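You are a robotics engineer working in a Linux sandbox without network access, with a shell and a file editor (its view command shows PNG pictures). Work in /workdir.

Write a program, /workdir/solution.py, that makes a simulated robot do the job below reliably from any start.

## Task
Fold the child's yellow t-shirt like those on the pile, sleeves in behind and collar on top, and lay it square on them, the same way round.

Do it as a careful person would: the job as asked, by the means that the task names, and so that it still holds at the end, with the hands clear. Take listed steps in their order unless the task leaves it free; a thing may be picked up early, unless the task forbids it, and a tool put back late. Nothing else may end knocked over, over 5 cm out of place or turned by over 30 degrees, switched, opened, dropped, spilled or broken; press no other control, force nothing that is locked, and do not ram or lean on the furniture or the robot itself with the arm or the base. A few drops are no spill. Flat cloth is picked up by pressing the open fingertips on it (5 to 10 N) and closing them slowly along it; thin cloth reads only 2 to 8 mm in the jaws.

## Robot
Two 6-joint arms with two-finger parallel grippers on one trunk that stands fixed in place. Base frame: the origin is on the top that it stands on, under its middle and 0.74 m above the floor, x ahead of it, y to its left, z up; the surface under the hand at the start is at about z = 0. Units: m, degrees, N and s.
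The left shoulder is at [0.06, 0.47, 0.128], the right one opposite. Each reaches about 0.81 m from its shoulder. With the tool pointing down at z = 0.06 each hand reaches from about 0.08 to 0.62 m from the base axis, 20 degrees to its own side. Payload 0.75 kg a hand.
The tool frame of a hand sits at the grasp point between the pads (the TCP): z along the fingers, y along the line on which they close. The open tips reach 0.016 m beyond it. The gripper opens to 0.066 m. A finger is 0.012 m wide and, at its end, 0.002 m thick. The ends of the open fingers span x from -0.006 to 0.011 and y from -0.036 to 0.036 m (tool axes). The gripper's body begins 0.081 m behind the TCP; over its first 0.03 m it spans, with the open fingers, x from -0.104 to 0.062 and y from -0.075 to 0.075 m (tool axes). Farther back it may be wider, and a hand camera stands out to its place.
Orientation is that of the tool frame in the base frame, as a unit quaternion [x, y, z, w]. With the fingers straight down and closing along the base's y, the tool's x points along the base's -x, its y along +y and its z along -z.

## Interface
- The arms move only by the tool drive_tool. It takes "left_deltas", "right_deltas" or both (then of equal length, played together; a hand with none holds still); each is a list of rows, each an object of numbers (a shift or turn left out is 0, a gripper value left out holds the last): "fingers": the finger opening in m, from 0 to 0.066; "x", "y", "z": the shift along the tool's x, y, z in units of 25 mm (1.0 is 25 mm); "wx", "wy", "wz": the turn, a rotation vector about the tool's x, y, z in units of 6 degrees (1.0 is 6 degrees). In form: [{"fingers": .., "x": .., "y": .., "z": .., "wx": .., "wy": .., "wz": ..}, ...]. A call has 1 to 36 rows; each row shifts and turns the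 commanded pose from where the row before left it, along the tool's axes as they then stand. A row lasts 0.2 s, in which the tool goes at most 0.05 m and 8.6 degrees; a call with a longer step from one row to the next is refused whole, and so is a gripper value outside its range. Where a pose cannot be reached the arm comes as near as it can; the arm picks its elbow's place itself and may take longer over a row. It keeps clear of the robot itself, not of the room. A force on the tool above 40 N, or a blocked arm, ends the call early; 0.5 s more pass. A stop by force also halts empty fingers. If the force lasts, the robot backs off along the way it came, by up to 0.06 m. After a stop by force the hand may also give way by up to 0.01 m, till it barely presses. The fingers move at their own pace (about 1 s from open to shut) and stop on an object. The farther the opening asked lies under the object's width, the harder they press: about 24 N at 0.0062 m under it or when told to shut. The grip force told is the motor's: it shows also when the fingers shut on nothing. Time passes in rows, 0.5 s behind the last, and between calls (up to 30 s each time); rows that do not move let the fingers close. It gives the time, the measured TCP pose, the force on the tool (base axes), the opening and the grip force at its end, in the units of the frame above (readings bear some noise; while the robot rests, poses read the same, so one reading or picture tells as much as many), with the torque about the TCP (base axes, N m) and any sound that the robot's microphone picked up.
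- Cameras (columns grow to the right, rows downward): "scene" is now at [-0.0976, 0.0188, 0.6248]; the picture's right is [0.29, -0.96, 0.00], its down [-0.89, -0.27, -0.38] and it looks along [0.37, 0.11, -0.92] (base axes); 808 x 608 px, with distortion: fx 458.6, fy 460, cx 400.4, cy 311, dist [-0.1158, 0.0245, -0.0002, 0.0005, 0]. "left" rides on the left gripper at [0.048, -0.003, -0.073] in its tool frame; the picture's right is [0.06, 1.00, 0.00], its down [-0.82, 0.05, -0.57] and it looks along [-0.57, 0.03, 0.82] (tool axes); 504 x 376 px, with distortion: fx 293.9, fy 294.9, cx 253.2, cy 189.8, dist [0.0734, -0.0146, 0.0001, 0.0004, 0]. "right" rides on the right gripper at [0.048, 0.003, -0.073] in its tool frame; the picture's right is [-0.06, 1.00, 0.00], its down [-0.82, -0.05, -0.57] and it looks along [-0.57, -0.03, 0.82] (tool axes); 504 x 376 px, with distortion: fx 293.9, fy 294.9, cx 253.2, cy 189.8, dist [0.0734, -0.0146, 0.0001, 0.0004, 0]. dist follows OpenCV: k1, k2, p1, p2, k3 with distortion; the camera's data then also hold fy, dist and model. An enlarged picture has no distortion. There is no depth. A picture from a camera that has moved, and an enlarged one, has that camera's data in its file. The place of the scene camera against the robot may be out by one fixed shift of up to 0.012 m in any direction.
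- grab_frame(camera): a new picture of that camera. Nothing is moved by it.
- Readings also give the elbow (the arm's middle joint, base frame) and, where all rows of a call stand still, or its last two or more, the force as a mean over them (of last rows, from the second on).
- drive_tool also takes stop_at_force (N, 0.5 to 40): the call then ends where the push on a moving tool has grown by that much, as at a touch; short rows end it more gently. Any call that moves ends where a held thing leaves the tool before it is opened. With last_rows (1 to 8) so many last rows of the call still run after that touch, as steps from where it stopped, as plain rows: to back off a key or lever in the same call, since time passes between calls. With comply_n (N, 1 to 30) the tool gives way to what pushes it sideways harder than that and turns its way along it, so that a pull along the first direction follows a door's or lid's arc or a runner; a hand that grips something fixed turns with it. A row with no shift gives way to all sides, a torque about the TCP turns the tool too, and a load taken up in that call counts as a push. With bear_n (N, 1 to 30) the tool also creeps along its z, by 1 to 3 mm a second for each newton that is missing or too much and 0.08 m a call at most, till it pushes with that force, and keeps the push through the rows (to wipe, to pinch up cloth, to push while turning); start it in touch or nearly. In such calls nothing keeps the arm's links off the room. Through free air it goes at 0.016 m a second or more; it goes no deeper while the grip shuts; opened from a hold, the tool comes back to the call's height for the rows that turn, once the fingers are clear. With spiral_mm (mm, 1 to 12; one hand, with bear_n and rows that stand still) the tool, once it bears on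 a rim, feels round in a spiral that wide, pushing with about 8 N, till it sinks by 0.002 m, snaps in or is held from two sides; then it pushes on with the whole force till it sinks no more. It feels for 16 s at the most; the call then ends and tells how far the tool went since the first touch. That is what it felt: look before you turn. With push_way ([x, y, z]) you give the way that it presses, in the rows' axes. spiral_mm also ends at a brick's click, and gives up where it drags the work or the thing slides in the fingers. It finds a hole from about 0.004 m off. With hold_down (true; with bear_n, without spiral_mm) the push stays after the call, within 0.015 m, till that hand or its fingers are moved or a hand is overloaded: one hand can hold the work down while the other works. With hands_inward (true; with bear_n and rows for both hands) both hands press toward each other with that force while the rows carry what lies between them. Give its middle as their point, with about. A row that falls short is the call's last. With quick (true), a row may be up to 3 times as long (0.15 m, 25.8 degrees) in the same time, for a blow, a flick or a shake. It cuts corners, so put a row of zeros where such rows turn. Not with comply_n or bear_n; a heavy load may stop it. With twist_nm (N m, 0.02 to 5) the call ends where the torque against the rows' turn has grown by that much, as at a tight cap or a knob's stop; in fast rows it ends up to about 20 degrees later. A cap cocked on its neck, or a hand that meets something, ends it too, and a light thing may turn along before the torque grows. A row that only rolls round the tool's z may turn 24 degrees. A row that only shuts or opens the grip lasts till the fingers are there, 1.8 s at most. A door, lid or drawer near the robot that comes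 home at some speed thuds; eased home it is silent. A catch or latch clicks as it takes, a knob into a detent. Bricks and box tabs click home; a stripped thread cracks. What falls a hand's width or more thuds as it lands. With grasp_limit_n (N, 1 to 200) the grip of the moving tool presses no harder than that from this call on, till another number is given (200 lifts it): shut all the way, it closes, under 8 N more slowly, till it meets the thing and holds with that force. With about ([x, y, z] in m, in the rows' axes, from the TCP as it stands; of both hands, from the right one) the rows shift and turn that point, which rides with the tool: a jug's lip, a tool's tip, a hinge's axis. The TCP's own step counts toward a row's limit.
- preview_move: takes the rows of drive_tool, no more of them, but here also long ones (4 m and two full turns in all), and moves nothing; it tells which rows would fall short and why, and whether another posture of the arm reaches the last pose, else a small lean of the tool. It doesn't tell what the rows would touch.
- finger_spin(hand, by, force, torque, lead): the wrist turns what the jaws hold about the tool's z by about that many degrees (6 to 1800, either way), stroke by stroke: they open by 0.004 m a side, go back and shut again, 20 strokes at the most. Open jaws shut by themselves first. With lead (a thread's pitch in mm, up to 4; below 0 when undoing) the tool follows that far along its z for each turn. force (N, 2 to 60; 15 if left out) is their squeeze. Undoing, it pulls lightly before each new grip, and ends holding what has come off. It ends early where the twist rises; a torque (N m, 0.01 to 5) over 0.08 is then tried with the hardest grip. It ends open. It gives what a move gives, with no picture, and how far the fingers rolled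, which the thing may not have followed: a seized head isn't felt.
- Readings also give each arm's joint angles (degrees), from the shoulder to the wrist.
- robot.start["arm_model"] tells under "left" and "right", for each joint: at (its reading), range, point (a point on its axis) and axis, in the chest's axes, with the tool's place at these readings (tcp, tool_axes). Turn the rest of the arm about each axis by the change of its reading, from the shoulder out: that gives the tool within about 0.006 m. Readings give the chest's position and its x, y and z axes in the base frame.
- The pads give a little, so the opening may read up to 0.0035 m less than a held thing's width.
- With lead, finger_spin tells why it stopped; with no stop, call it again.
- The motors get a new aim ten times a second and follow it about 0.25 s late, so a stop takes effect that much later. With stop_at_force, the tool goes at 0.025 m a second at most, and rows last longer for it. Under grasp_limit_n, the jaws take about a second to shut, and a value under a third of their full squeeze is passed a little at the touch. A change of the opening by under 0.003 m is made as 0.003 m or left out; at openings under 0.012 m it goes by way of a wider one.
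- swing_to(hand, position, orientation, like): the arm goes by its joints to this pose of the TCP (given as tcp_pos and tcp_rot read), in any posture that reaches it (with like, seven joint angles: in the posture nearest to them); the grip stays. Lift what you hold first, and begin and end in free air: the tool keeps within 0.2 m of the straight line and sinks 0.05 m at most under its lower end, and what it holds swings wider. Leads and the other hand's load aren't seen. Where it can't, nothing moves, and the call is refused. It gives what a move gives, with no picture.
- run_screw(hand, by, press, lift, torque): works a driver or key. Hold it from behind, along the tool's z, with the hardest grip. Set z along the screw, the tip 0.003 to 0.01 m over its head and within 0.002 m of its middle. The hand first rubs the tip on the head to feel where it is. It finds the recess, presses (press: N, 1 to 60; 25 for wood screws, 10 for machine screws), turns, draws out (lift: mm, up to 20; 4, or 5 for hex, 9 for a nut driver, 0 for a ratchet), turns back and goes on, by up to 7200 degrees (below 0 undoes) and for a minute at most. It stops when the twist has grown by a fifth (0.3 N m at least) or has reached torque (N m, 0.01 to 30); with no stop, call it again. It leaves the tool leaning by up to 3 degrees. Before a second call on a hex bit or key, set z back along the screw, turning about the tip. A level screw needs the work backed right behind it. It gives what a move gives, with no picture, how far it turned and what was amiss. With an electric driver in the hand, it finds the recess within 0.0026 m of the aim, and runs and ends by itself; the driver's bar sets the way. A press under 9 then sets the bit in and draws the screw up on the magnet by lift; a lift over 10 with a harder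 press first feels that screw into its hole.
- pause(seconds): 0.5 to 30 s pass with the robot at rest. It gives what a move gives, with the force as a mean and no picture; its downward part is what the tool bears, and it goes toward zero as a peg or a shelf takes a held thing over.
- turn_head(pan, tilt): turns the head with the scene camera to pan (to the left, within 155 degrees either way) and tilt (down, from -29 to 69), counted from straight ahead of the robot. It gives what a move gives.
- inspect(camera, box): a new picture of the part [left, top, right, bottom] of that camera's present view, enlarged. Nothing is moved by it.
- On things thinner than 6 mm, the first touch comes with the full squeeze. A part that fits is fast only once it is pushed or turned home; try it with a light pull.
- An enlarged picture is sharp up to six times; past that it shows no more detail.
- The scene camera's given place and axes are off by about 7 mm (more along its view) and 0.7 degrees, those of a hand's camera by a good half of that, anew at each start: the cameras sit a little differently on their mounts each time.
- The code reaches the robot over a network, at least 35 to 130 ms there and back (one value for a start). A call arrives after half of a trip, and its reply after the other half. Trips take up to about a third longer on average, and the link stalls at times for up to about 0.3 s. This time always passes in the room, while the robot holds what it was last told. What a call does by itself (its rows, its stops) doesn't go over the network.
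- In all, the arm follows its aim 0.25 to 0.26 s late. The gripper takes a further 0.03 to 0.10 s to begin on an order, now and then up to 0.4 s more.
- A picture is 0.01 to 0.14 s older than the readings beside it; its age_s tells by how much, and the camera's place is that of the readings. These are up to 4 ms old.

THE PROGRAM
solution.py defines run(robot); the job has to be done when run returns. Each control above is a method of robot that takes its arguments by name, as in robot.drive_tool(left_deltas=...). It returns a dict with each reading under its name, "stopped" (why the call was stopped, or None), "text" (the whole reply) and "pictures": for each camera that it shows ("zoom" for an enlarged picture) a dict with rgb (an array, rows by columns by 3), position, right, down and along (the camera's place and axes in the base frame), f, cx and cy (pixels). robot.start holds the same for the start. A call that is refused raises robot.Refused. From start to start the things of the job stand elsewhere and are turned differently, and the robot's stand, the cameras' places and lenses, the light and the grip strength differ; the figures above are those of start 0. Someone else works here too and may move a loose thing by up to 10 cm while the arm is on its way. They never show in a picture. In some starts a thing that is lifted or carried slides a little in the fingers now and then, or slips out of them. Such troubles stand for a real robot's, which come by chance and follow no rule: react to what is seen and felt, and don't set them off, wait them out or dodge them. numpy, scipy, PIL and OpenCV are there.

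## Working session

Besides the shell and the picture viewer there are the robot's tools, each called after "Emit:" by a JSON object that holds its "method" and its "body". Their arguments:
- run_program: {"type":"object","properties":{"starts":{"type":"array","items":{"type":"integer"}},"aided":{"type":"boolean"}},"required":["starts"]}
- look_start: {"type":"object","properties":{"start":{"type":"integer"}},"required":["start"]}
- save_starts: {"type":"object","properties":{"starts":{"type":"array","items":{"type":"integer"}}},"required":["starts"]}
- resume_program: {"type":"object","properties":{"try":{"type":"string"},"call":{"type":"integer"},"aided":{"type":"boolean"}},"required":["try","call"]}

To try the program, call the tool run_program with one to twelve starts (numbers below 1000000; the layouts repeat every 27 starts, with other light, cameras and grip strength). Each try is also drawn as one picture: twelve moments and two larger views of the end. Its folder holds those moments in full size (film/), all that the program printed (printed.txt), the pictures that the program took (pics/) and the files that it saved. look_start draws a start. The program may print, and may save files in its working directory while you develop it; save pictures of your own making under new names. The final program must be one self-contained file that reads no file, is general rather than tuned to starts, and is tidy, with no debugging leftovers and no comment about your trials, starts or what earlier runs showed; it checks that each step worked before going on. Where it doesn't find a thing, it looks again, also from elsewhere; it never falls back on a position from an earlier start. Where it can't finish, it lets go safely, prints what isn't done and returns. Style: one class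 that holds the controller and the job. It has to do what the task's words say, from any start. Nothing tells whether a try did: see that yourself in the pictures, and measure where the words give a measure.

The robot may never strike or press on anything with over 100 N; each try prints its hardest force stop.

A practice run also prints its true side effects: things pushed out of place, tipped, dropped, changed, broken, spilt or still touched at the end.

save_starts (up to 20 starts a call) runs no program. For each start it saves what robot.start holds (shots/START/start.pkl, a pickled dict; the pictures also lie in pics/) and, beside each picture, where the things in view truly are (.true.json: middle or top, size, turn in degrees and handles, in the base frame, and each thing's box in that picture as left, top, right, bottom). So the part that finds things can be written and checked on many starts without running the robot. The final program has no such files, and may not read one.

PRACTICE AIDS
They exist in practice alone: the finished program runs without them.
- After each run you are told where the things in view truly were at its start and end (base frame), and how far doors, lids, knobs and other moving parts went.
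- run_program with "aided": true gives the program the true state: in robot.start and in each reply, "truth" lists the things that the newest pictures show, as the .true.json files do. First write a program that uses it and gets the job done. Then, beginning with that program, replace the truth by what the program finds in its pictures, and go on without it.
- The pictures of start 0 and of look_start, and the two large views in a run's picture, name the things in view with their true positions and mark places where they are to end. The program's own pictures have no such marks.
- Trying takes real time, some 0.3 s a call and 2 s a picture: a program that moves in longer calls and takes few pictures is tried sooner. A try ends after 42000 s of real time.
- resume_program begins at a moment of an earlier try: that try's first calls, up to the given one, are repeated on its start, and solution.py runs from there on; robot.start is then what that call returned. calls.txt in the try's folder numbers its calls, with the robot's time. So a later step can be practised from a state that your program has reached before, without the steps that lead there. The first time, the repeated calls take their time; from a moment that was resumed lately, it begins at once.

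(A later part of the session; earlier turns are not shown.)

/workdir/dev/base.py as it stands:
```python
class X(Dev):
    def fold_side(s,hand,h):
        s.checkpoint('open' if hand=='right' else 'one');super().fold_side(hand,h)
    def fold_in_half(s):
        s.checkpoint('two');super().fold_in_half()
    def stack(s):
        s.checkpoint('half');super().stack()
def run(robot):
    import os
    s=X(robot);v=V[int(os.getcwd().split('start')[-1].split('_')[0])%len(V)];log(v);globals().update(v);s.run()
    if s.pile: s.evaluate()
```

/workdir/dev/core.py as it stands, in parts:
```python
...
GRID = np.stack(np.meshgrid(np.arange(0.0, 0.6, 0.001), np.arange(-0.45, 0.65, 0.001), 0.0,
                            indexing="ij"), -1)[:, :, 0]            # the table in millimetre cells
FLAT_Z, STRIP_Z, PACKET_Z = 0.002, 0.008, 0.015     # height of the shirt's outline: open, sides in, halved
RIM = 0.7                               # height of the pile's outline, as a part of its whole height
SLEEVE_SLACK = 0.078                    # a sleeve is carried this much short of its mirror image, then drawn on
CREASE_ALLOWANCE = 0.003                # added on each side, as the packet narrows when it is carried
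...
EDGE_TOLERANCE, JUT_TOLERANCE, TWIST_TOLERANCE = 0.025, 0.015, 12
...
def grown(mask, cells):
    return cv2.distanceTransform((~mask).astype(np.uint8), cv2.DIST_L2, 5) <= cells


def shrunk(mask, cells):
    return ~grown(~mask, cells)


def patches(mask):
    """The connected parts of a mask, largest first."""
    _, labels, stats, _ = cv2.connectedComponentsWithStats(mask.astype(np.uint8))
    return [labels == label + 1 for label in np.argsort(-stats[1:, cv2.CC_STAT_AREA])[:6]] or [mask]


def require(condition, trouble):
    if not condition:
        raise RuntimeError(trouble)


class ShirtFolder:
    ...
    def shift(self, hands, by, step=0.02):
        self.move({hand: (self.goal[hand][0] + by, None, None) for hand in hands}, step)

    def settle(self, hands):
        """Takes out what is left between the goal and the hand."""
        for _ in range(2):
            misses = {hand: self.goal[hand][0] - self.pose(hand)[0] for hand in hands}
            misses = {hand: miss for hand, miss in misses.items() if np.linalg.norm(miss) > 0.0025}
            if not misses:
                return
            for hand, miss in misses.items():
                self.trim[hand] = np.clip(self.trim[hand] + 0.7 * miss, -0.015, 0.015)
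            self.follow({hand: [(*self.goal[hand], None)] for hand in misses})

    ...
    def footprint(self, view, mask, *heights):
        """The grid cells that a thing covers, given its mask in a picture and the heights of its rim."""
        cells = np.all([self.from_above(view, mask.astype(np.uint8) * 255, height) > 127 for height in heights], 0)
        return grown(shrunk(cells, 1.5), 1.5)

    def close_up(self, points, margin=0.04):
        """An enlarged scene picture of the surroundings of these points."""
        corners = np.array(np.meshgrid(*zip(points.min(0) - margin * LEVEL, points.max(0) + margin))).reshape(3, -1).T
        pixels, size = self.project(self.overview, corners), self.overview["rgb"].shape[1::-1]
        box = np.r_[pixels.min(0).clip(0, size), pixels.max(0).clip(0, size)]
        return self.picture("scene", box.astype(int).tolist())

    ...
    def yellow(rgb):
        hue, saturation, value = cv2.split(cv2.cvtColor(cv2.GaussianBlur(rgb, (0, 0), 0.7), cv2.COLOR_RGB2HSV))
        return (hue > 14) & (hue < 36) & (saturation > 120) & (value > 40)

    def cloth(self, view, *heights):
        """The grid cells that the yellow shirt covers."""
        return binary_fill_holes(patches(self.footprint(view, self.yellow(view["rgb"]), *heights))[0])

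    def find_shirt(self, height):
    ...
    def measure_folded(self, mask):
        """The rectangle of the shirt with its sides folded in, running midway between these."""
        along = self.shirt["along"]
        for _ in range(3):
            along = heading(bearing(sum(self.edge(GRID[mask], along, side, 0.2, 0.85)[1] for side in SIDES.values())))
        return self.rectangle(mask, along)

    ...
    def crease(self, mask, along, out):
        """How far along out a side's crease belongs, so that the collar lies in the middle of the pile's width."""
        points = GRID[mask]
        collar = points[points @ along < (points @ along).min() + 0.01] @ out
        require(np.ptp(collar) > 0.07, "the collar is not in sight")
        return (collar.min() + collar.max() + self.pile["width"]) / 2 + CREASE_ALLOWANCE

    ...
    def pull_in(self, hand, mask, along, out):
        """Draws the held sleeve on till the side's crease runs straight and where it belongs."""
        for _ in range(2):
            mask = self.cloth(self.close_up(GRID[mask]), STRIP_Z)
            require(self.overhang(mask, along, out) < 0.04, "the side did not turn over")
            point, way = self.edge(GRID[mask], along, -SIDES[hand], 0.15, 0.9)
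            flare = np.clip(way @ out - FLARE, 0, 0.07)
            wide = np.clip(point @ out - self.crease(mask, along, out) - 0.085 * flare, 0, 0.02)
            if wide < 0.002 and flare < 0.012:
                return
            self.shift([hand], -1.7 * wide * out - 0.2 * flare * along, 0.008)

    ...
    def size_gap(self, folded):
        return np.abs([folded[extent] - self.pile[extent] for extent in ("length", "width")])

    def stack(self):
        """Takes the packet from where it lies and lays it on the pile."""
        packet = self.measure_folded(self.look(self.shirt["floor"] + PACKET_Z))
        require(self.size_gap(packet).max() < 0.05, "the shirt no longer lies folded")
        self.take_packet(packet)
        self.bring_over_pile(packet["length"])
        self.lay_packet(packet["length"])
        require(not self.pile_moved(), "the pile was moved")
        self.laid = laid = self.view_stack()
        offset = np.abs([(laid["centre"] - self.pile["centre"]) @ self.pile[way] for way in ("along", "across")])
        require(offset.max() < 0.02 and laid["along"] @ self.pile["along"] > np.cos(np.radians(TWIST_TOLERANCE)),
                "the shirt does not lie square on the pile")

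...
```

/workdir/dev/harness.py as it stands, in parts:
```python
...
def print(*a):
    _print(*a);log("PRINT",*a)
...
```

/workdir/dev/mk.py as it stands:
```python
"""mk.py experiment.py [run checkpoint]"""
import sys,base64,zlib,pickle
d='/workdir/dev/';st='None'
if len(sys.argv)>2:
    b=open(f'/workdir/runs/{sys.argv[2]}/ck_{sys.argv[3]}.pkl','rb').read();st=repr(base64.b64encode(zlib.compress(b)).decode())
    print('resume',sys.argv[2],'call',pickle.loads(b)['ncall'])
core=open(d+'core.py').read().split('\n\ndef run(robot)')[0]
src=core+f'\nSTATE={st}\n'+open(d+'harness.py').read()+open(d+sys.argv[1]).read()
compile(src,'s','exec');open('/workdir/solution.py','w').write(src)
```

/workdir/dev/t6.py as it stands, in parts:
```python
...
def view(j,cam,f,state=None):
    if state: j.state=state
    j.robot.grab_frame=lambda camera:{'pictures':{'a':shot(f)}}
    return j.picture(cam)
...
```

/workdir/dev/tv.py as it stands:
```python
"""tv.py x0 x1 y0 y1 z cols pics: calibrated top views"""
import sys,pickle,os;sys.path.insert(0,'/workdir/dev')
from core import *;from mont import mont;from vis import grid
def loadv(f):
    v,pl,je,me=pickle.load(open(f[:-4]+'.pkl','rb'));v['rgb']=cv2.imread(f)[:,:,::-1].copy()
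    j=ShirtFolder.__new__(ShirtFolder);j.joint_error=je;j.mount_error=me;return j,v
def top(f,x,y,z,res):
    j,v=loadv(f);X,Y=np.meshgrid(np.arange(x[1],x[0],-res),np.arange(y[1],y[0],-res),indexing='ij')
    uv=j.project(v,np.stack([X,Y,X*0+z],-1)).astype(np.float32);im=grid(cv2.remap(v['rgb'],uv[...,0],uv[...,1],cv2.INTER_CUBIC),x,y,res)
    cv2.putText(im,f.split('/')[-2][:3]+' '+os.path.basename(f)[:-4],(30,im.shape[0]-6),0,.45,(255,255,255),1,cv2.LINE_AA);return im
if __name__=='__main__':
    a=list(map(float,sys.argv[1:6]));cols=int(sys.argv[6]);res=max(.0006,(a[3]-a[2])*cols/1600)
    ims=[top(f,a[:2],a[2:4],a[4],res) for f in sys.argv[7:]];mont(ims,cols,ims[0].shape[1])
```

View /workdir/m.png

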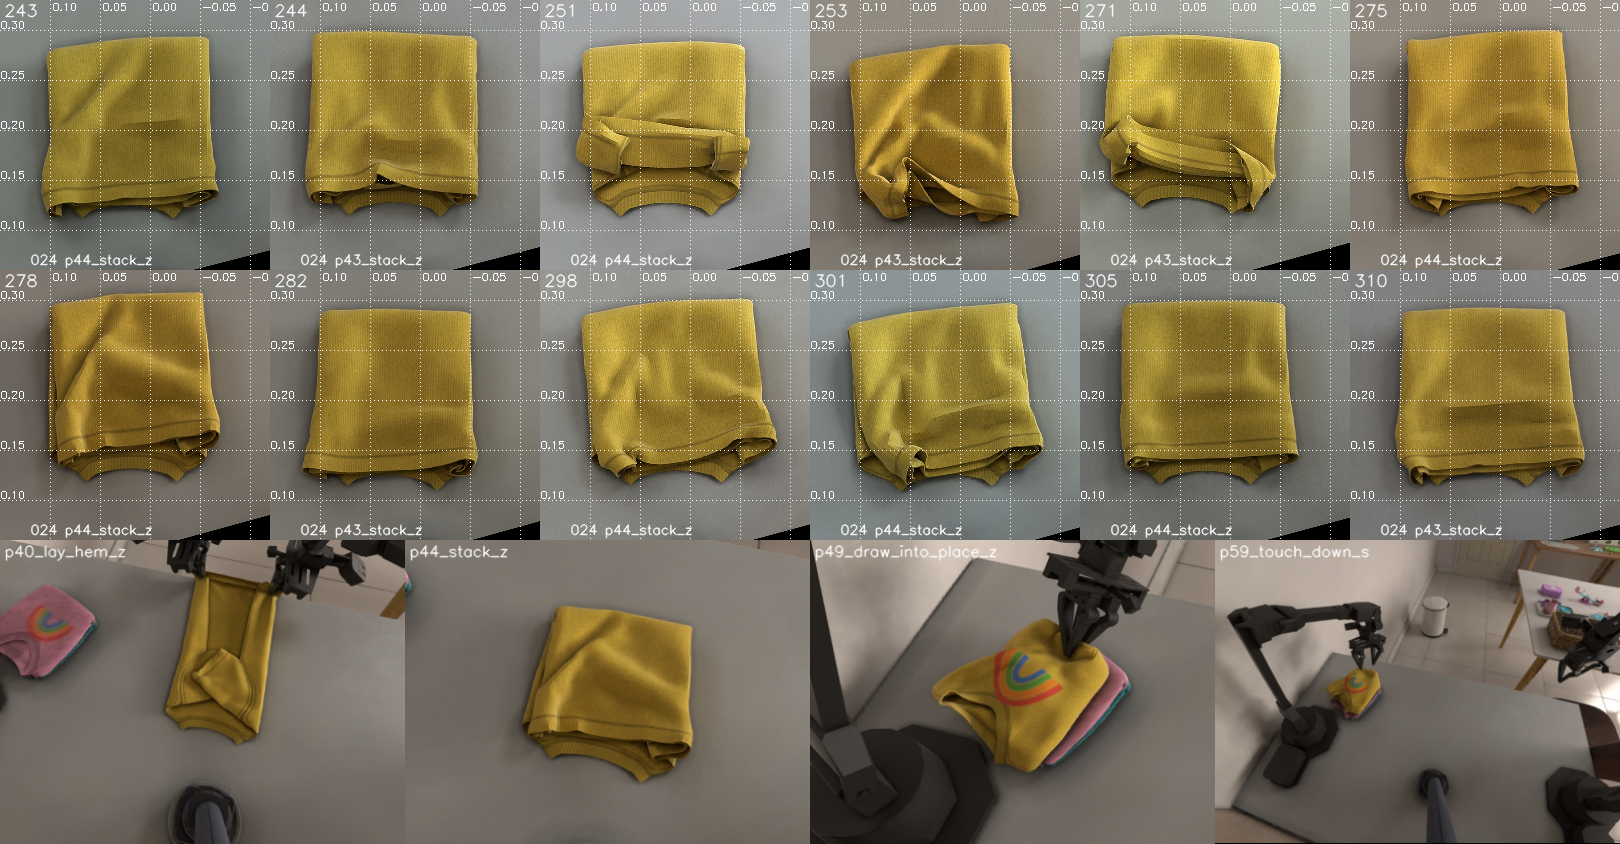

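```bash
cd /workdir/dev; python3 rep.py 023 pack; cp ../m_pack.png /tmp/a.png; python3 rep.py 022 pack; python3 -c "
import cv2,numpy as np
cv2.imwrite('/workdir/m.png',np.vstack([cv2.imread('/tmp/a.png'),cv2.imread('/workdir/m_pack.png')]))"; for d in ../runs/02[234]_start*; do echo ${d:10} $(grep -E " (shut|lay_hem) " $d/log.txt | sed -n 3,6p | sed -E 's/.* (shut|lay_hem) (.) t[0-9]+ r[0-9]+ \[(.*)\] e \[(.*)\] F.*op ([0-9.]+).*/\3 op\5 |/'); done | sed 's/_start/_/'
```

```text
2_108 406 81 6 op3.8 | 402 -38 2 op4.6 | 175 87 42 op3.4 | 181 -58 42 op4.6 |
2_109 397 83 1 op7.2 | 398 -30 6 op3.2 | 182 102 41 op7.2 | 177 -36 42 op3.1 |
2_110 400 85 3 op3.1 | 401 -31 1 op3.7 | 169 87 42 op2.7 | 176 -54 42 op3.4 |
2_111 401 77 2 op4.3 | 400 -33 3 op3.9 | 172 82 41 op4.1 | 172 -47 42 op3.8 |
2_112 402 88 2 op5.7 | 403 -25 3 op3.4 | 187 106 40 op3.0 | 179 -33 42 op3.4 |
2_113 401 81 2 op6.4 | 401 -41 2 op5.8 | 174 88 42 op6.4 | 178 -56 39 op3.5 |
2_116 399 87 2 op6.5 | 397 -33 5 op3.4 | 177 83 40 op2.1 | 182 -65 39 op3.4 |
2_117 406 91 1 op2.7 | 406 -31 6 op4.2 | 172 88 40 op2.6 | 181 -57 41 op3.8 |
2_121 392 84 1 op5.0 | 392 -23 4 op4.0 | 184 109 43 op5.0 | 173 -21 44 op4.0 |
2_136 397 87 2 op3.5 | 395 -34 5 op3.5 | 176 95 42 op3.5 | 177 -53 42 op3.2 |
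2_143 395 75 1 op3.8 | 391 -36 4 op6.2 | 178 88 42 op3.8 | 178 -47 40 op3.6 |
2_144 408 75 4 op4.3 | 405 -35 5 op2.9 | 181 99 42 op4.0 | 170 -37 42 op2.9 |
3_162 406 74 4 op8.6 | 404 -34 2 op3.4 | 178 84 41 op8.3 | 177 -45 43 op3.4 |
3_163 398 80 2 op3.7 | 398 -39 5 op2.8 | 178 99 40 op3.7 | 172 -48 42 op2.8 |
3_164 400 87 1 op4.3 | 401 -36 1 op6.0 | 169 81 41 op4.1 | 180 -63 42 op6.0 |
3_165 399 82 0 op4.2 | 403 -31 6 op3.0 | 178 96 42 op4.2 | 172 -42 43 op3.0 |
3_167 399 81 2 op3.5 | 400 -34 3 op3.1 | 175 89 40 op3.5 | 177 -53 39 op2.7 |
3_168 401 77 4 op3.9 | 400 -40 3 op7.3 | 177 93 44 op3.6 | 170 -44 41 op4.5 |
3_170 397 85 1 op7.4 | 396 -36 5 op4.7 | 177 87 40 op6.8 | 185 -61 39 op4.4 |
3_171 403 83 1 op2.6 | 403 -26 5 op3.8 | 172 83 43 op2.6 | 171 -55 40 op3.8 |
3_173 404 83 4 op8.6 | 404 -39 3 op3.2 | 167 88 42 op8.3 | 171 -55 44 op2.9 |
3_190 401 77 0 op4.0 | 401 -36 6 op3.4 | 175 96 41 op4.0 | 170 -42 42 op3.2 |
3_197 398 78 3 op4.3 | 398 -29 5 op5.3 | 175 80 42 op4.2 | 177 -49 39 op5.0 |
3_224 395 84 1 op3.8 | 395 -29 5 op7.0 | 172 92 42 op3.8 | 177 -45 42 op3.4 |
4_243 412 81 5 op6.6 | 405 -44 2 op5.6 | 178 96 44 op6.3 | 175 -53 40 op3.5 |
4_244 398 85 3 op6.4 | 399 -35 6 op3.2 | 175 98 43 op5.3 | 170 -47 43 op3.0 |
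4_251 391 88 1 op4.5 | 396 -43 5 op6.7 | 180 99 42 op4.5 | 177 -53 39 op6.4 |
4_253 400 85 2 op3.1 | 399 -35 3 op3.3 | 181 98 43 op3.1 | 172 -45 42 op3.2 |
4_271 401 94 2 op5.0 | 398 -28 6 op3.1 | 194 114 42 op4.8 | 174 -35 42 op3.1 |
4_275 399 80 3 op7.0 | 399 -48 2 op3.4 | 179 88 43 op3.6 | 179 -61 39 op3.4 |
4_278 394 90 0 op6.3 | 395 -30 6 op3.0 | 182 96 43 op4.0 | 187 -49 42 op3.0 |
4_282 402 83 1 op7.6 | 401 -33 6 op6.3 | 177 100 42 op3.3 | 163 -39 41 op5.3 |
4_298 398 98 2 op6.9 | 402 -36 8 op3.4 | 175 98 42 op3.0 | 183 -63 41 op3.2 |
4_301 404 92 2 op6.5 | 400 -40 4 op3.4 | 172 99 42 op3.6 | 176 -57 42 op3.2 |
4_305 392 88 2 op4.1 | 392 -35 4 op3.3 | 180 101 40 op4.1 | 179 -49 40 op3.0 |
4_310 394 92 0 op3.6 | 393 -50 2 op7.0 | 175 98 44 op1.8 | 175 -66 42 op7.0 |
```

View /workdir/m.png

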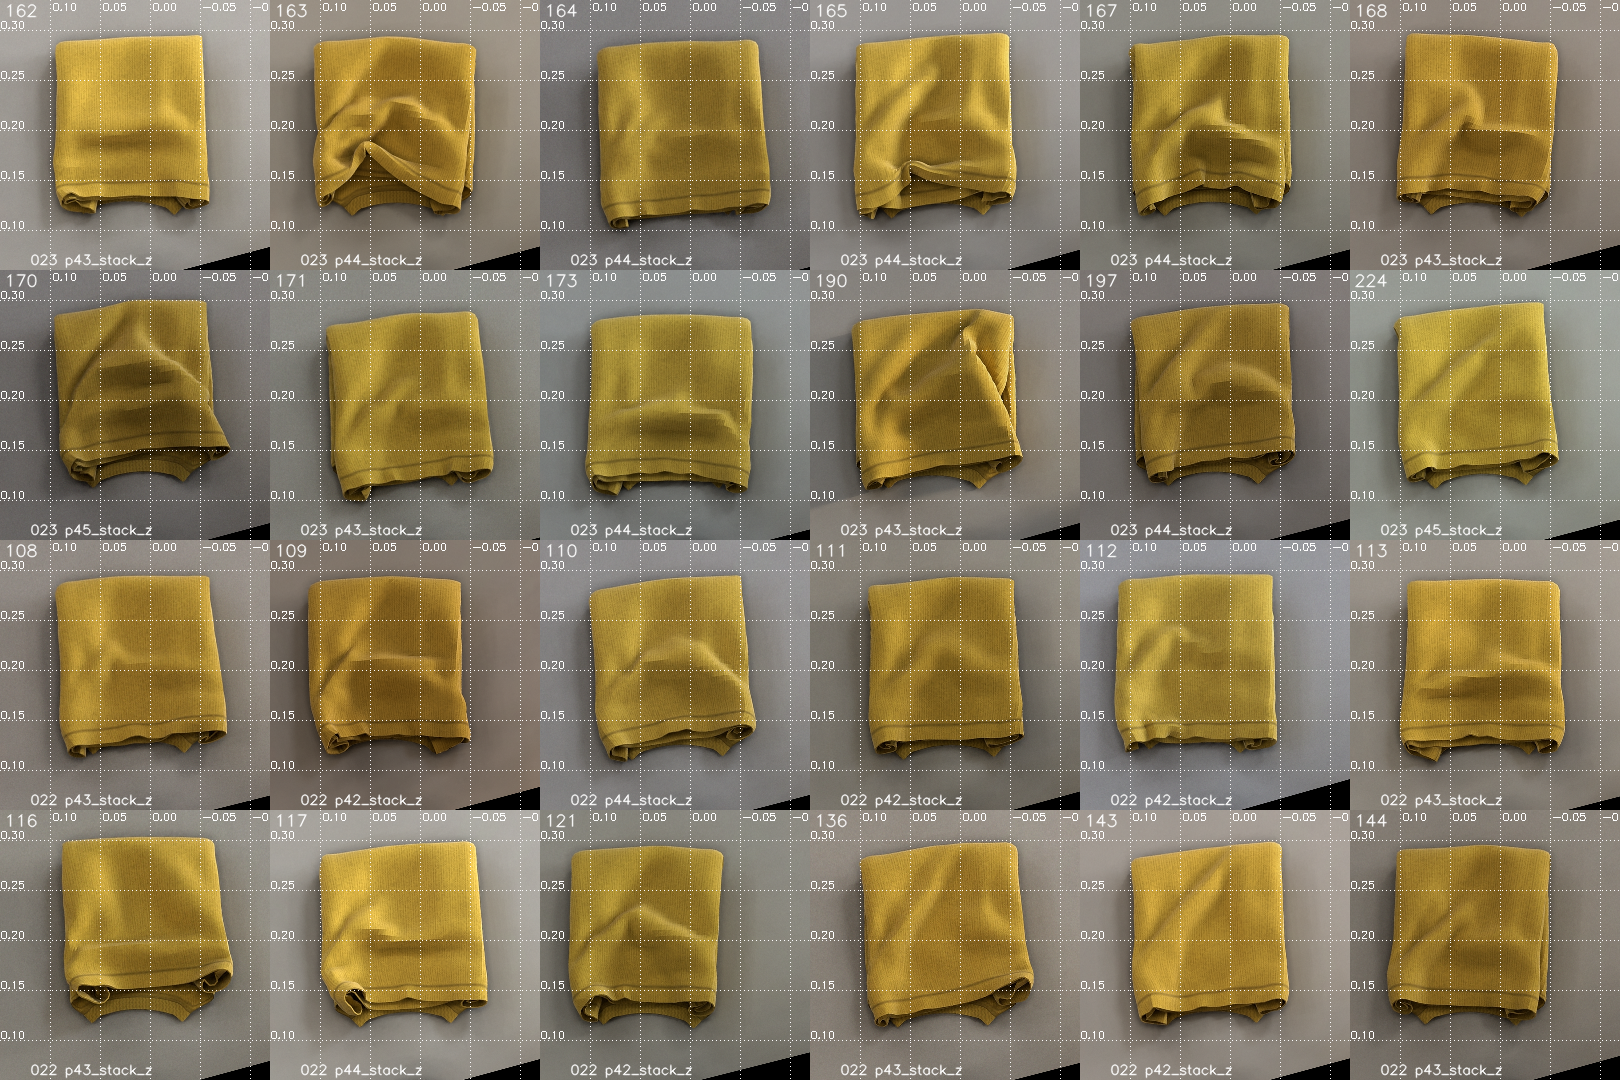

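```bash
cd /workdir/dev; grep -A32 -m1 "^OVER" ../runs/024_start278/log.txt | cut -c1-150 | grep -v TRUTH; python3 - <<'E'
import glob
from tv import *
d='/workdir/runs/024_start278/'
a=sorted(glob.glob(d+'p*_stack_z.png'))[1];b=sorted(glob.glob(d+'p*_touch_down_s.png'))[-2];print(a,b)
j,v=loadv(a);m=j.cloth(v,.05);j,w=loadv(b);n=j.cloth(w,.05);print(m.sum(),n.sum(),(n&~grown(m,7)).sum())
im=np.dstack([m,n,n])[100:400,650:950][::-1,::-1].astype(np.uint8)*255
cv2.imwrite('/workdir/m.png',np.hstack([im,cv2.resize(cv2.imread(a),(400,300)),cv2.resize(cv2.imread(b)[180:360,120:360],(400,300))]))
E
```

```text
OVER length=0.1994 width=0.1499 jut=0.0206 collar=[163 392   0] end=[351 324   0] ang=-19.9 L [95 87 74 71 73 68 49] R [-84 -82 -80 -77 -73 -65 -45]
BACKOUT RuntimeError: the shirt does not lie square on the pile ['attempt', 'stack', 'stack', 'require']
#141 release l t197 r2045 [331 299 243] e [ 1 -1  3] F [2.5, -0.9, 4.5] op 30.0 
#141 release r t197 r2045 [ 331 -301  247] e [ 1 -1  7] F [-1.6, 0.3, -3.2] op 30.0 
#142 withdraw l t198 r2046 [331 299 243] e [ 1 -1  3] F [0.7, 1.2, 2.2] op 30.0 
#144 withdraw r t200 r2048 [ 331 -300  247] e [1 0 7] F [1.5, 2.0, -0.2] op 30.0 
== CHECKPOINT half call 145
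   pic p54_stack_s
   pic p55_stack_z
OVER length=0.2027 width=0.1637 jut=0.0164 collar=[164 398   0] end=[353 326   0] ang=-21.0 L [98 95 86 74 77 74 52] R [-95 -91 -88 -82 -78 -72 -40]
#148 touch_dow l t205 r2054 [331 337 144] e [0 0 4] F [1.4, -0.7, 2.5] op 63.0 
#149 touch_dow l t206 r2055 [331 336  94] e [ 0 -1  4] F [1.4, -1.6, 2.6] op 63.0 
#150 settle l t207 r2056 [332 337  91] e [ 1 -1  1] F [1.1, -1.9, 2.6] op 63.0 
   pic p56_touch_down_s
BACKOUT RuntimeError: the shirt was moved ['attempt', 'stack', 'stack', 'take_packet', 'touch_down', 'require']
#152 release l t208 r2058 [332 337  90] e [0 0 0] F [0.7, -1.3, 2.8] op 30.0 
#152 release r t208 r2058 [ 331 -300  248] e [1 0 8] F [4.1, 2.9, 1.1] op 30.0 
#153 withdraw l t210 r2059 [330 338 179] e [-1  0 -1] F [-0.7, -0.9, -4.8] op 30.0 
#155 withdraw r t215 r2063 [ 331 -300  248] e [1 0 8] F [4.8, 3.8, 3.7] op 30.0 
== CHECKPOINT half call 156
   pic p57_stack_s
   pic p58_stack_z
OVER length=0.2028 width=0.1636 jut=0.0162 collar=[164 398   0] end=[353 326   0] ang=-20.8 L [98 95 87 73 77 74 50] R [-96 -91 -88 -83 -78 -73 -39]
#159 touch_dow l t221 r2069 [330 338 143] e [-2  0  3] F [1.1, -1.0, 3.6] op 63.0 
#160 touch_dow l t222 r2070 [331 337  93] e [ 0 -1  2] F [1.8, -0.3, 2.4] op 63.0 
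   pic p59_touch_down_s
BACKOUT RuntimeError: the shirt was moved ['attempt', 'stack', 'stack', 'take_packet', 'touch_down', 'require']
#162 release l t224 r2072 [331 337  91] e [ 0 -1  1] F [-0.1, 0.2, 2.4] op 30.0 
#162 release r t224 r2072 [ 331 -300  248] e [1 0 8] F [4.6, 3.8, 3.3] op 30.0 
#163 withdraw l t225 r2073 [329 337 180] e [-2 -1  0] F [-0.2, 0.4, -3.8] op 30.0 
/workdir/runs/024_start278/p55_stack_z.png /workdir/runs/024_start278/p56_touch_down_s.png
24731 26606 702
```

View /workdir/m.png

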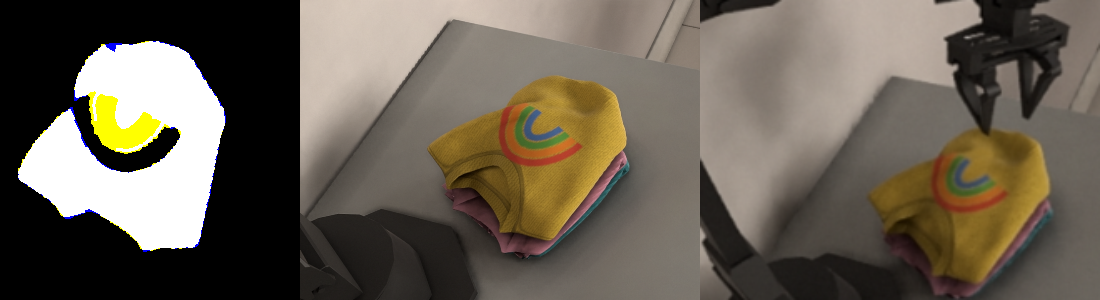

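```bash
cd /workdir/dev; cp core.py core_024.py; python3 - <<'EOF'
s=open('core.py').read()
def rep(a,b,n=1):
    global s
    assert s.count(a)==n,(s.count(a),a)
    s=s.replace(a,b)
rep('''        """The grid cells that the yellow shirt covers."""
        return binary_fill_holes(patches(self.footprint(view, self.yellow(view["rgb"]), *heights))[0])
''','''        """The grid cells that the yellow shirt covers, with its print."""
        mask = patches(self.footprint(view, self.yellow(view["rgb"]), *heights))[0]
        return binary_fill_holes(shrunk(grown(mask, 10), 10) | mask)
''')
rep('''        for _ in range(2):
            mask = self.cloth(self.close_up(GRID[mask]), STRIP_Z)''','''        for _ in range(3):
            mask = self.cloth(self.close_up(GRID[mask]), STRIP_Z)''')
rep('''            wide = np.clip(point @ out - self.crease(mask, along, out) - 0.085 * flare, 0, 0.02)
            if wide < 0.002 and flare < 0.012:
                return
            self.shift([hand], -1.7 * wide * out - 0.2 * flare * along, 0.008)''','''            wide = np.clip(point @ out - self.crease(mask, along, out) - 0.085 * flare, 0, 0.02)
            if wide < 0.002 and flare < 0.012:
                return
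            self.shift([hand], -1.3 * wide * out - 0.17 * flare * along, 0.008)''')
rep('''        return np.abs([folded[extent] - self.pile[extent] for extent in ("length", "width")])
''','''        """By how much the folded shirt differs from the pile in length and in width."""
        return np.abs([folded[extent] - self.pile[extent] - ROUNDING for extent in ("length", "width")])
''')
rep('''        require(offset.max() < 0.02 and laid["along"] @ self.pile["along"] > np.cos(np.radians(TWIST_TOLERANCE)),
''','''        twist = np.degrees(np.arccos(min(laid["along"] @ self.pile["along"], 1.0)))
        require((offset + self.size_gap(laid) / 2).max() < EDGE_TOLERANCE and twist < TWIST_TOLERANCE,
''')
rep('''SLEEVE_SLACK = ''','''ROUNDING = 0.007                        # the pile is this much larger than its outline seems
SLEEVE_SLACK = ''')
open('core.py','w').write(s)
EOF
cp base.py h10.py; echo "V=[dict(SLEEVE_SLACK=.09,CREASE_ALLOWANCE=0,FLARE=-.012),dict(SLEEVE_SLACK=.09,CREASE_ALLOWANCE=-.002,FLARE=.003),dict(SLEEVE_SLACK=.094,CREASE_ALLOWANCE=0,FLARE=-.027)]" >> h10.py
sed -i "s/%len(V)\]/\/\/27%len(V)]/" h10.py; python3 mk.py h10.py; python3 - <<'E'
for s in (332,359,386,325,352,379,324,356,382,334,363,391): print(s,s%27,s//27%3,end=' | ')
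E
```

```text
332 8 0 | 359 8 1 | 386 8 2 | 325 1 0 | 352 1 1 | 379 1 2 | 324 0 0 | 356 5 1 | 382 4 2 | 334 10 0 | 363 12 1 | 391 13 2 | 
```

Emit:
{"method": "run_program", "body": {"starts": [332,359,386,325,352,379,324,356,382,334,363,391], "aided": true}}

```text
start 332: the program ran to its end; ended at 192 s after 145 calls; force stops 0; side effects: none; picture: runs/025_start332/film.png
truly, at the start (base frame, m): yellow t-shirt middle [0.241, 0.02, 0.002], its own corners (two of the hem, then the upper outer ends) [[0.424, 0.155, 0.002], [0.423, -0.114, 0.005], [0.154, -0.189, 0.003], [0.154, 0.229, 0.003]], the middle of its top edge [0.081, 0.02, 0.002], 100% lying open; folded pink t-shirt middle [0.237, 0.358, 0.03], turned 66.0 degrees; folded teal t-shirt middle [0.244, 0.368, 0.01], turned 64.0 degrees
truly, at the end (base frame, m): yellow t-shirt middle [0.258, 0.354, 0.058], its own corners (two of the hem, then the upper outer ends) [[0.174, 0.339, 0.042], [0.232, 0.425, 0.042], [0.23, 0.32, 0.059], [0.258, 0.411, 0.064]], the middle of its top edge [0.182, 0.401, 0.042], 27% lying open; folded pink t-shirt middle [0.237, 0.358, 0.03], turned 66.0 degrees; folded teal t-shirt middle [0.244, 0.368, 0.01], turned 64.0 degrees
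The shirt lies folded on the pile.

start 359: the program ran to its end; ended at 184 s after 146 calls; force stops 0; side effects: none; picture: runs/025_start359/film.png
truly, at the start (base frame, m): yellow t-shirt middle [0.241, 0.02, 0.002], its own corners (two of the hem, then the upper outer ends) [[0.424, 0.155, 0.002], [0.423, -0.114, 0.005], [0.154, -0.189, 0.003], [0.154, 0.229, 0.003]], the middle of its top edge [0.081, 0.02, 0.002], 100% lying open; folded pink t-shirt middle [0.237, 0.358, 0.03], turned 66.0 degrees; folded teal t-shirt middle [0.244, 0.368, 0.01], turned 64.0 degrees
truly, at the end (base frame, m): yellow t-shirt middle [0.259, 0.347, 0.057], its own corners (two of the hem, then the upper outer ends) [[0.153, 0.321, 0.051], [0.192, 0.417, 0.049], [0.241, 0.305, 0.058], [0.274, 0.392, 0.066]], the middle of its top edge [0.176, 0.378, 0.052], 26% lying open; folded pink t-shirt middle [0.237, 0.358, 0.03], turned 66.0 degrees; folded teal t-shirt middle [0.244, 0.368, 0.01], turned 64.0 degrees
The shirt lies folded on the pile.

start 386: the program ran to its end; ended at 293 s after 224 calls; force stops 0; side effects: none; picture: runs/025_start386/film.png
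truly, at the start (base frame, m): yellow t-shirt middle [0.241, 0.02, 0.002], its own corners (two of the hem, then the upper outer ends) [[0.424, 0.155, 0.002], [0.423, -0.114, 0.005], [0.154, -0.189, 0.003], [0.154, 0.229, 0.003]], the middle of its top edge [0.081, 0.02, 0.002], 100% lying open; folded pink t-shirt middle [0.237, 0.358, 0.03], turned 66.0 degrees; folded teal t-shirt middle [0.244, 0.368, 0.01], turned 64.0 degrees
truly, at the end (base frame, m): yellow t-shirt middle [0.259, 0.339, 0.057], its own corners (two of the hem, then the upper outer ends) [[0.146, 0.338, 0.047], [0.189, 0.382, 0.046], [0.218, 0.325, 0.056], [0.257, 0.386, 0.059]], the middle of its top edge [0.194, 0.391, 0.049], 26% lying open; folded pink t-shirt middle [0.23, 0.356, 0.03], turned 63.0 degrees; folded teal t-shirt middle [0.235, 0.372, 0.01], turned 65.0 degrees
Stopped: the shirt does not lie square on the pile. Not done: laying it square on the pile.

start 325: the program ran to its end; ended at 187 s after 140 calls; force stops 0; side effects: none; picture: runs/025_start325/film.png
truly, at the start (base frame, m): yellow t-shirt middle [0.241, 0.02, 0.002], its own corners (two of the hem, then the upper outer ends) [[0.424, 0.155, 0.002], [0.423, -0.114, 0.005], [0.154, -0.189, 0.003], [0.154, 0.229, 0.003]], the middle of its top edge [0.081, 0.02, 0.002], 100% lying open; folded pink t-shirt middle [0.255, 0.354, 0.03], turned 64.0 degrees; folded teal t-shirt middle [0.262, 0.362, 0.01], turned 62.0 degrees
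truly, at the end (base frame, m): yellow t-shirt middle [0.271, 0.355, 0.055], its own corners (two of the hem, then the upper outer ends) [[0.175, 0.369, 0.047], [0.228, 0.466, 0.035], [0.246, 0.32, 0.061], [0.281, 0.395, 0.051]], the middle of its top edge [0.191, 0.392, 0.042], 29% lying open; folded pink t-shirt middle [0.255, 0.354, 0.03], turned 64.0 degrees; folded teal t-shirt middle [0.262, 0.362, 0.01], turned 62.0 degrees
The shirt lies folded on the pile.

start 352: the program ran to its end; ended at 181 s after 139 calls; force stops 0; side effects: none; picture: runs/025_start352/film.png
truly, at the start (base frame, m): yellow t-shirt middle [0.241, 0.02, 0.002], its own corners (two of the hem, then the upper outer ends) [[0.424, 0.155, 0.002], [0.423, -0.114, 0.005], [0.154, -0.189, 0.003], [0.154, 0.229, 0.003]], the middle of its top edge [0.081, 0.02, 0.002], 100% lying open; folded pink t-shirt middle [0.255, 0.354, 0.03], turned 64.0 degrees; folded teal t-shirt middle [0.262, 0.362, 0.01], turned 62.0 degrees
truly, at the end (base frame, m): yellow t-shirt middle [0.266, 0.351, 0.056], its own corners (two of the hem, then the upper outer ends) [[0.163, 0.361, 0.042], [0.211, 0.447, 0.04], [0.25, 0.31, 0.062], [0.28, 0.39, 0.051]], the middle of its top edge [0.188, 0.39, 0.05], 26% lying open; folded pink t-shirt middle [0.255, 0.354, 0.03], turned 64.0 degrees; folded teal t-shirt middle [0.262, 0.362, 0.01], turned 62.0 degrees
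The shirt lies folded on the pile.

start 379: the program ran to its end; ended at 191 s after 140 calls; force stops 0; side effects: none; picture: runs/025_start379/film.png
truly, at the start (base frame, m): yellow t-shirt middle [0.241, 0.02, 0.002], its own corners (two of the hem, then the upper outer ends) [[0.424, 0.155, 0.002], [0.423, -0.114, 0.005], [0.154, -0.189, 0.003], [0.154, 0.229, 0.003]], the middle of its top edge [0.081, 0.02, 0.002], 100% lying open; folded pink t-shirt middle [0.255, 0.354, 0.03], turned 64.0 degrees; folded teal t-shirt middle [0.262, 0.362, 0.01], turned 62.0 degrees
truly, at the end (base frame, m): yellow t-shirt middle [0.267, 0.347, 0.059], its own corners (two of the hem, then the upper outer ends) [[0.161, 0.356, 0.042], [0.235, 0.396, 0.051], [0.245, 0.329, 0.054], [0.264, 0.38, 0.074]], the middle of its top edge [0.191, 0.396, 0.063], 26% lying open; folded pink t-shirt middle [0.255, 0.354, 0.03], turned 64.0 degrees; folded teal t-shirt middle [0.262, 0.362, 0.01], turned 62.0 degrees
The shirt lies folded on the pile.

start 324: the program ran to its end; ended at 198 s after 145 calls; force stops 0; side effects: none; picture: runs/025_start324/film.png
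truly, at the start (base frame, m): yellow t-shirt middle [0.241, 0.02, 0.002], its own corners (two of the hem, then the upper outer ends) [[0.424, 0.155, 0.002], [0.423, -0.114, 0.005], [0.154, -0.189, 0.003], [0.154, 0.229, 0.003]], the middle of its top edge [0.081, 0.02, 0.002], 100% lying open; folded pink t-shirt middle [0.295, 0.366, 0.03], turned 113.0 degrees; folded teal t-shirt middle [0.295, 0.369, 0.01], turned 110.0 degrees
truly, at the end (base frame, m): yellow t-shirt middle [0.308, 0.369, 0.057], its own corners (two of the hem, then the upper outer ends) [[0.265, 0.325, 0.042], [0.237, 0.368, 0.042], [0.306, 0.335, 0.059], [0.284, 0.344, 0.068]], the middle of its top edge [0.232, 0.325, 0.042], 29% lying open; folded pink t-shirt middle [0.295, 0.366, 0.03], turned 113.0 degrees; folded teal t-shirt middle [0.295, 0.369, 0.01], turned 110.0 degrees
The shirt lies folded on the pile.

start 356: the program ran to its end; ended at 187 s after 143 calls; force stops 0; side effects: none; picture: runs/025_start356/film.png
truly, at the start (base frame, m): yellow t-shirt middle [0.241, 0.02, 0.002], its own corners (two of the hem, then the upper outer ends) [[0.424, 0.155, 0.002], [0.423, -0.114, 0.005], [0.154, -0.189, 0.003], [0.154, 0.229, 0.003]], the middle of its top edge [0.081, 0.02, 0.002], 100% lying open; folded pink t-shirt middle [0.247, 0.363, 0.03], turned 126.0 degrees; folded teal t-shirt middle [0.246, 0.374, 0.01], turned 123.0 degrees
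truly, at the end (base frame, m): yellow t-shirt middle [0.259, 0.362, 0.057], its own corners (two of the hem, then the upper outer ends) [[0.206, 0.302, 0.043], [0.159, 0.349, 0.045], [0.279, 0.323, 0.06], [0.22, 0.393, 0.065]], the middle of its top edge [0.182, 0.316, 0.043], 27% lying open; folded pink t-shirt middle [0.247, 0.363, 0.03], turned 126.0 degrees; folded teal t-shirt middle [0.246, 0.374, 0.01], turned 123.0 degrees
The shirt lies folded on the pile.

start 382: the program ran to its end; ended at 182 s after 139 calls; force stops 0; side effects: none; picture: runs/025_start382/film.png
truly, at the start (base frame, m): yellow t-shirt middle [0.241, 0.02, 0.002], its own corners (two of the hem, then the upper outer ends) [[0.423, 0.155, 0.002], [0.424, -0.114, 0.005], [0.154, -0.189, 0.003], [0.153, 0.229, 0.003]], the middle of its top edge [0.081, 0.02, 0.002], 100% lying open; folded pink t-shirt middle [0.275, 0.416, 0.03], turned 65.0 degrees; folded teal t-shirt middle [0.282, 0.425, 0.01], turned 62.0 degrees
truly, at the end (base frame, m): yellow t-shirt middle [0.289, 0.412, 0.056], its own corners (two of the hem, then the upper outer ends) [[0.185, 0.43, 0.045], [0.249, 0.521, 0.041], [0.271, 0.381, 0.056], [0.293, 0.446, 0.057]], the middle of its top edge [0.208, 0.446, 0.056], 29% lying open; folded pink t-shirt middle [0.275, 0.416, 0.03], turned 65.0 degrees; folded teal t-shirt middle [0.282, 0.425, 0.01], turned 62.0 degrees
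The shirt lies folded on the pile.

start 334: the program ran to its end; ended at 200 s after 147 calls; force stops 0; side effects: none; picture: runs/025_start334/film.png
truly, at the start (base frame, m): yellow t-shirt middle [0.241, 0.02, 0.002], its own corners (two of the hem, then the upper outer ends) [[0.423, 0.155, 0.002], [0.424, -0.114, 0.005], [0.154, -0.189, 0.003], [0.153, 0.229, 0.003]], the middle of its top edge [0.081, 0.02, 0.002], 100% lying open; folded pink t-shirt middle [0.279, 0.386, 0.03], turned 71.0 degrees; folded teal t-shirt middle [0.285, 0.399, 0.01], turned 68.0 degrees
truly, at the end (base frame, m): yellow t-shirt middle [0.291, 0.387, 0.055], its own corners (two of the hem, then the upper outer ends) [[0.205, 0.401, 0.042], [0.218, 0.478, 0.048], [0.272, 0.342, 0.057], [0.303, 0.421, 0.057]], the middle of its top edge [0.214, 0.413, 0.061], 27% lying open; folded pink t-shirt middle [0.279, 0.386, 0.03], turned 71.0 degrees; folded teal t-shirt middle [0.285, 0.399, 0.01], turned 68.0 degrees
The shirt lies folded on the pile.

start 363: the program ran to its end; ended at 186 s after 143 calls; force stops 0; side effects: none; picture: runs/025_start363/film.png
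truly, at the start (base frame, m): yellow t-shirt middle [0.241, 0.02, 0.002], its own corners (two of the hem, then the upper outer ends) [[0.423, 0.155, 0.002], [0.424, -0.114, 0.005], [0.154, -0.189, 0.003], [0.153, 0.229, 0.003]], the middle of its top edge [0.081, 0.02, 0.002], 100% lying open; folded pink t-shirt middle [0.327, 0.365, 0.03], turned 90.0 degrees; folded teal t-shirt middle [0.33, 0.375, 0.01], turned 88.0 degrees
truly, at the end (base frame, m): yellow t-shirt middle [0.333, 0.363, 0.056], its own corners (two of the hem, then the upper outer ends) [[0.236, 0.316, 0.051], [0.241, 0.406, 0.055], [0.323, 0.311, 0.06], [0.325, 0.413, 0.057]], the middle of its top edge [0.245, 0.368, 0.056], 26% lying open; folded pink t-shirt middle [0.327, 0.365, 0.03], turned 90.0 degrees; folded teal t-shirt middle [0.33, 0.375, 0.01], turned 88.0 degrees
The shirt lies folded on the pile.

start 391: the program ran to its end; ended at 188 s after 143 calls; force stops 0; side effects: none; picture: runs/025_start391/film.png
truly, at the start (base frame, m): yellow t-shirt middle [0.241, 0.02, 0.002], its own corners (two of the hem, then the upper outer ends) [[0.424, 0.155, 0.002], [0.423, -0.114, 0.005], [0.154, -0.189, 0.003], [0.154, 0.229, 0.003]], the middle of its top edge [0.081, 0.02, 0.002], 100% lying open; folded pink t-shirt middle [0.278, 0.417, 0.03], turned 100.0 degrees; folded teal t-shirt middle [0.278, 0.421, 0.01], turned 97.0 degrees
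truly, at the end (base frame, m): yellow t-shirt middle [0.296, 0.431, 0.056], its own corners (two of the hem, then the upper outer ends) [[0.211, 0.378, 0.042], [0.209, 0.469, 0.042], [0.288, 0.399, 0.051], [0.282, 0.459, 0.062]], the middle of its top edge [0.208, 0.423, 0.043], 28% lying open; folded pink t-shirt middle [0.278, 0.417, 0.03], turned 100.0 degrees; folded teal t-shirt middle [0.278, 0.421, 0.01], turned 97.0 degrees
The shirt lies folded on the pile.
```

```bash
cd /workdir/dev; python3 q.py 025 | sed 's/CREASE_ALLOWANCE/CA/; s/SLEEVE_SLACK/SL/'; python3 rep.py 025 over 0; python3 rep.py 025 pack; for d in ../runs/025_start*; do echo ${d:17} $(grep -h "^FOLDED" $d/log.txt | head -1 | sed 's/.* L \[/L [/') $(grep -h "^FOLDED" $d/log.txt | tail -1 | cut -d' ' -f2-3) $(grep -h BACKOUT $d/log.txt | cut -c22-50); done; python3 -c "
import cv2,numpy as np
a=cv2.imread('/workdir/m_over.png');b=cv2.imread('/workdir/m_pack.png');b=cv2.resize(b,(a.shape[1],b.shape[0]*a.shape[1]//b.shape[1]),interpolation=cv2.INTER_AREA);cv2.imwrite('/workdir/m.png',np.vstack([a,b]))"
```

```text
025 324 rect 184x162 ang 0 fill 0.88 w [150, 159, 145] edges u 6,12 v -9,-9 neck -4 top 81 op 3.7>3.4 | SL:0.09,CA:0,FLARE:-0.012  
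025 325 rect 185x170 ang 4 fill 0.84 w [158, 168, 121] edges u 2,9 v 5,15 neck -4 top 75 op 6.5>5.7 | SL:0.09,CA:0,FLARE:-0.012  
025 332 rect 189x166 ang 4 fill 0.83 w [142, 163, 137] edges u -2,12 v 3,6 neck 12 top 81 op 7.0>5.2 | SL:0.09,CA:0,FLARE:-0.012  
025 334 rect 175x160 ang 0 fill 0.88 w [150, 152, 139] edges u 1,-2 v 5,3 neck 0 top 85 op 6.5>6.3 | SL:0.09,CA:0,FLARE:-0.012  
025 352 rect 178x155 ang -1 fill 0.88 w [143, 152, 136] edges u -1,-1 v 5,-2 neck 1 top 78 op 6.2>5.9 | SL:0.09,CA:-0.002,FLARE:0.003  
025 356 rect 179x156 ang 0 fill 0.86 w [138, 150, 145] edges u -2,-1 v -6,-12 neck 9 top 78 op 7.7>6.0 | SL:0.09,CA:-0.002,FLARE:0.003  
025 359 rect 180x153 ang 3 fill 0.87 w [137, 146, 149] edges u 6,11 v 2,-5 neck -5 top 77 op 6.1>5.1 | SL:0.09,CA:-0.002,FLARE:0.003  
025 363 rect 181x146 ang -2 fill 0.90 w [138, 145, 142] edges u -4,-1 v -2,-16 neck 12 top 78 op 7.3>5.9 | SL:0.09,CA:-0.002,FLARE:0.003  
025 379 rect 183x152 ang -0 fill 0.86 w [144, 150, 114] edges u 2,7 v 0,-9 neck 14 top 82 op 6.1>5.7 | SL:0.094,CA:0,FLARE:-0.027  
025 382 rect 180x171 ang 0 fill 0.85 w [165, 166, 124] edges u 5,7 v 4,13 neck -10 top 77 op 7.2>6.4 | SL:0.094,CA:0,FLARE:-0.027  
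025 386 rect 186x155 ang 0 fill 0.87 w [145, 153, 110] edges u 17,25 v 13,6 neck 5 top 78 op 6.6>4.6 | SL:0.094,CA:0,FLARE:-0.027 BACKOUTBACKOUTBACKOUT 
025 391 rect 184x165 ang -7 fill 0.86 w [149, 162, 136] edges u 1,9 v 5,10 neck 11 top 78 op 6.6>6.3 | SL:0.094,CA:0,FLARE:-0.027  
324 L [80 83 79 82 82 81 80] R [-83 -83 -81 -81 -81 -81 -79] length=0.1856 width=0.1682
325 L [80 80 79 82 82 83 84] R [-80 -80 -79 -82 -82 -83 -83] length=0.1798 width=0.1636
332 L [78 77 76 77 78 78 77] R [-75 -76 -76 -76 -77 -78 -79] length=0.1835 width=0.1597
334 L [80 78 77 78 78 77 78] R [-78 -79 -78 -76 -78 -79 -79] length=0.1675 width=0.1626
352 L [78 78 78 81 82 82 84] R [-76 -78 -78 -80 -82 -83 -84] length=0.1798 width=0.1588
356 L [77 76 76 77 79 81 82] R [-75 -75 -76 -79 -80 -80 -82] length=0.1781 width=0.1561
359 L [75 76 74 75 76 76 77] R [-74 -75 -74 -76 -76 -76 -76] length=0.1797 width=0.1498
363 L [74 73 72 72 73 72 73] R [-74 -73 -72 -72 -72 -73 -73] length=0.1727 width=0.1447
379 L [84 83 82 81 81 81 82] R [-84 -83 -82 -82 -82 -82 -81] length=0.1784 width=0.1670
382 L [86 85 83 83 83 83 83] R [-82 -83 -83 -84 -84 -83 -83] length=0.1822 width=0.1678
386 L [81 81 80 80 81 82 83] R [-79 -79 -80 -82 -82 -82 -82] length=0.1843 width=0.1622 the shirt does not lie squar the shirt does not lie squar the shirt does not lie squar
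391 L [86 84 82 81 81 81 82] R [-83 -84 -82 -82 -81 -81 -79] length=0.1752 width=0.1656
```

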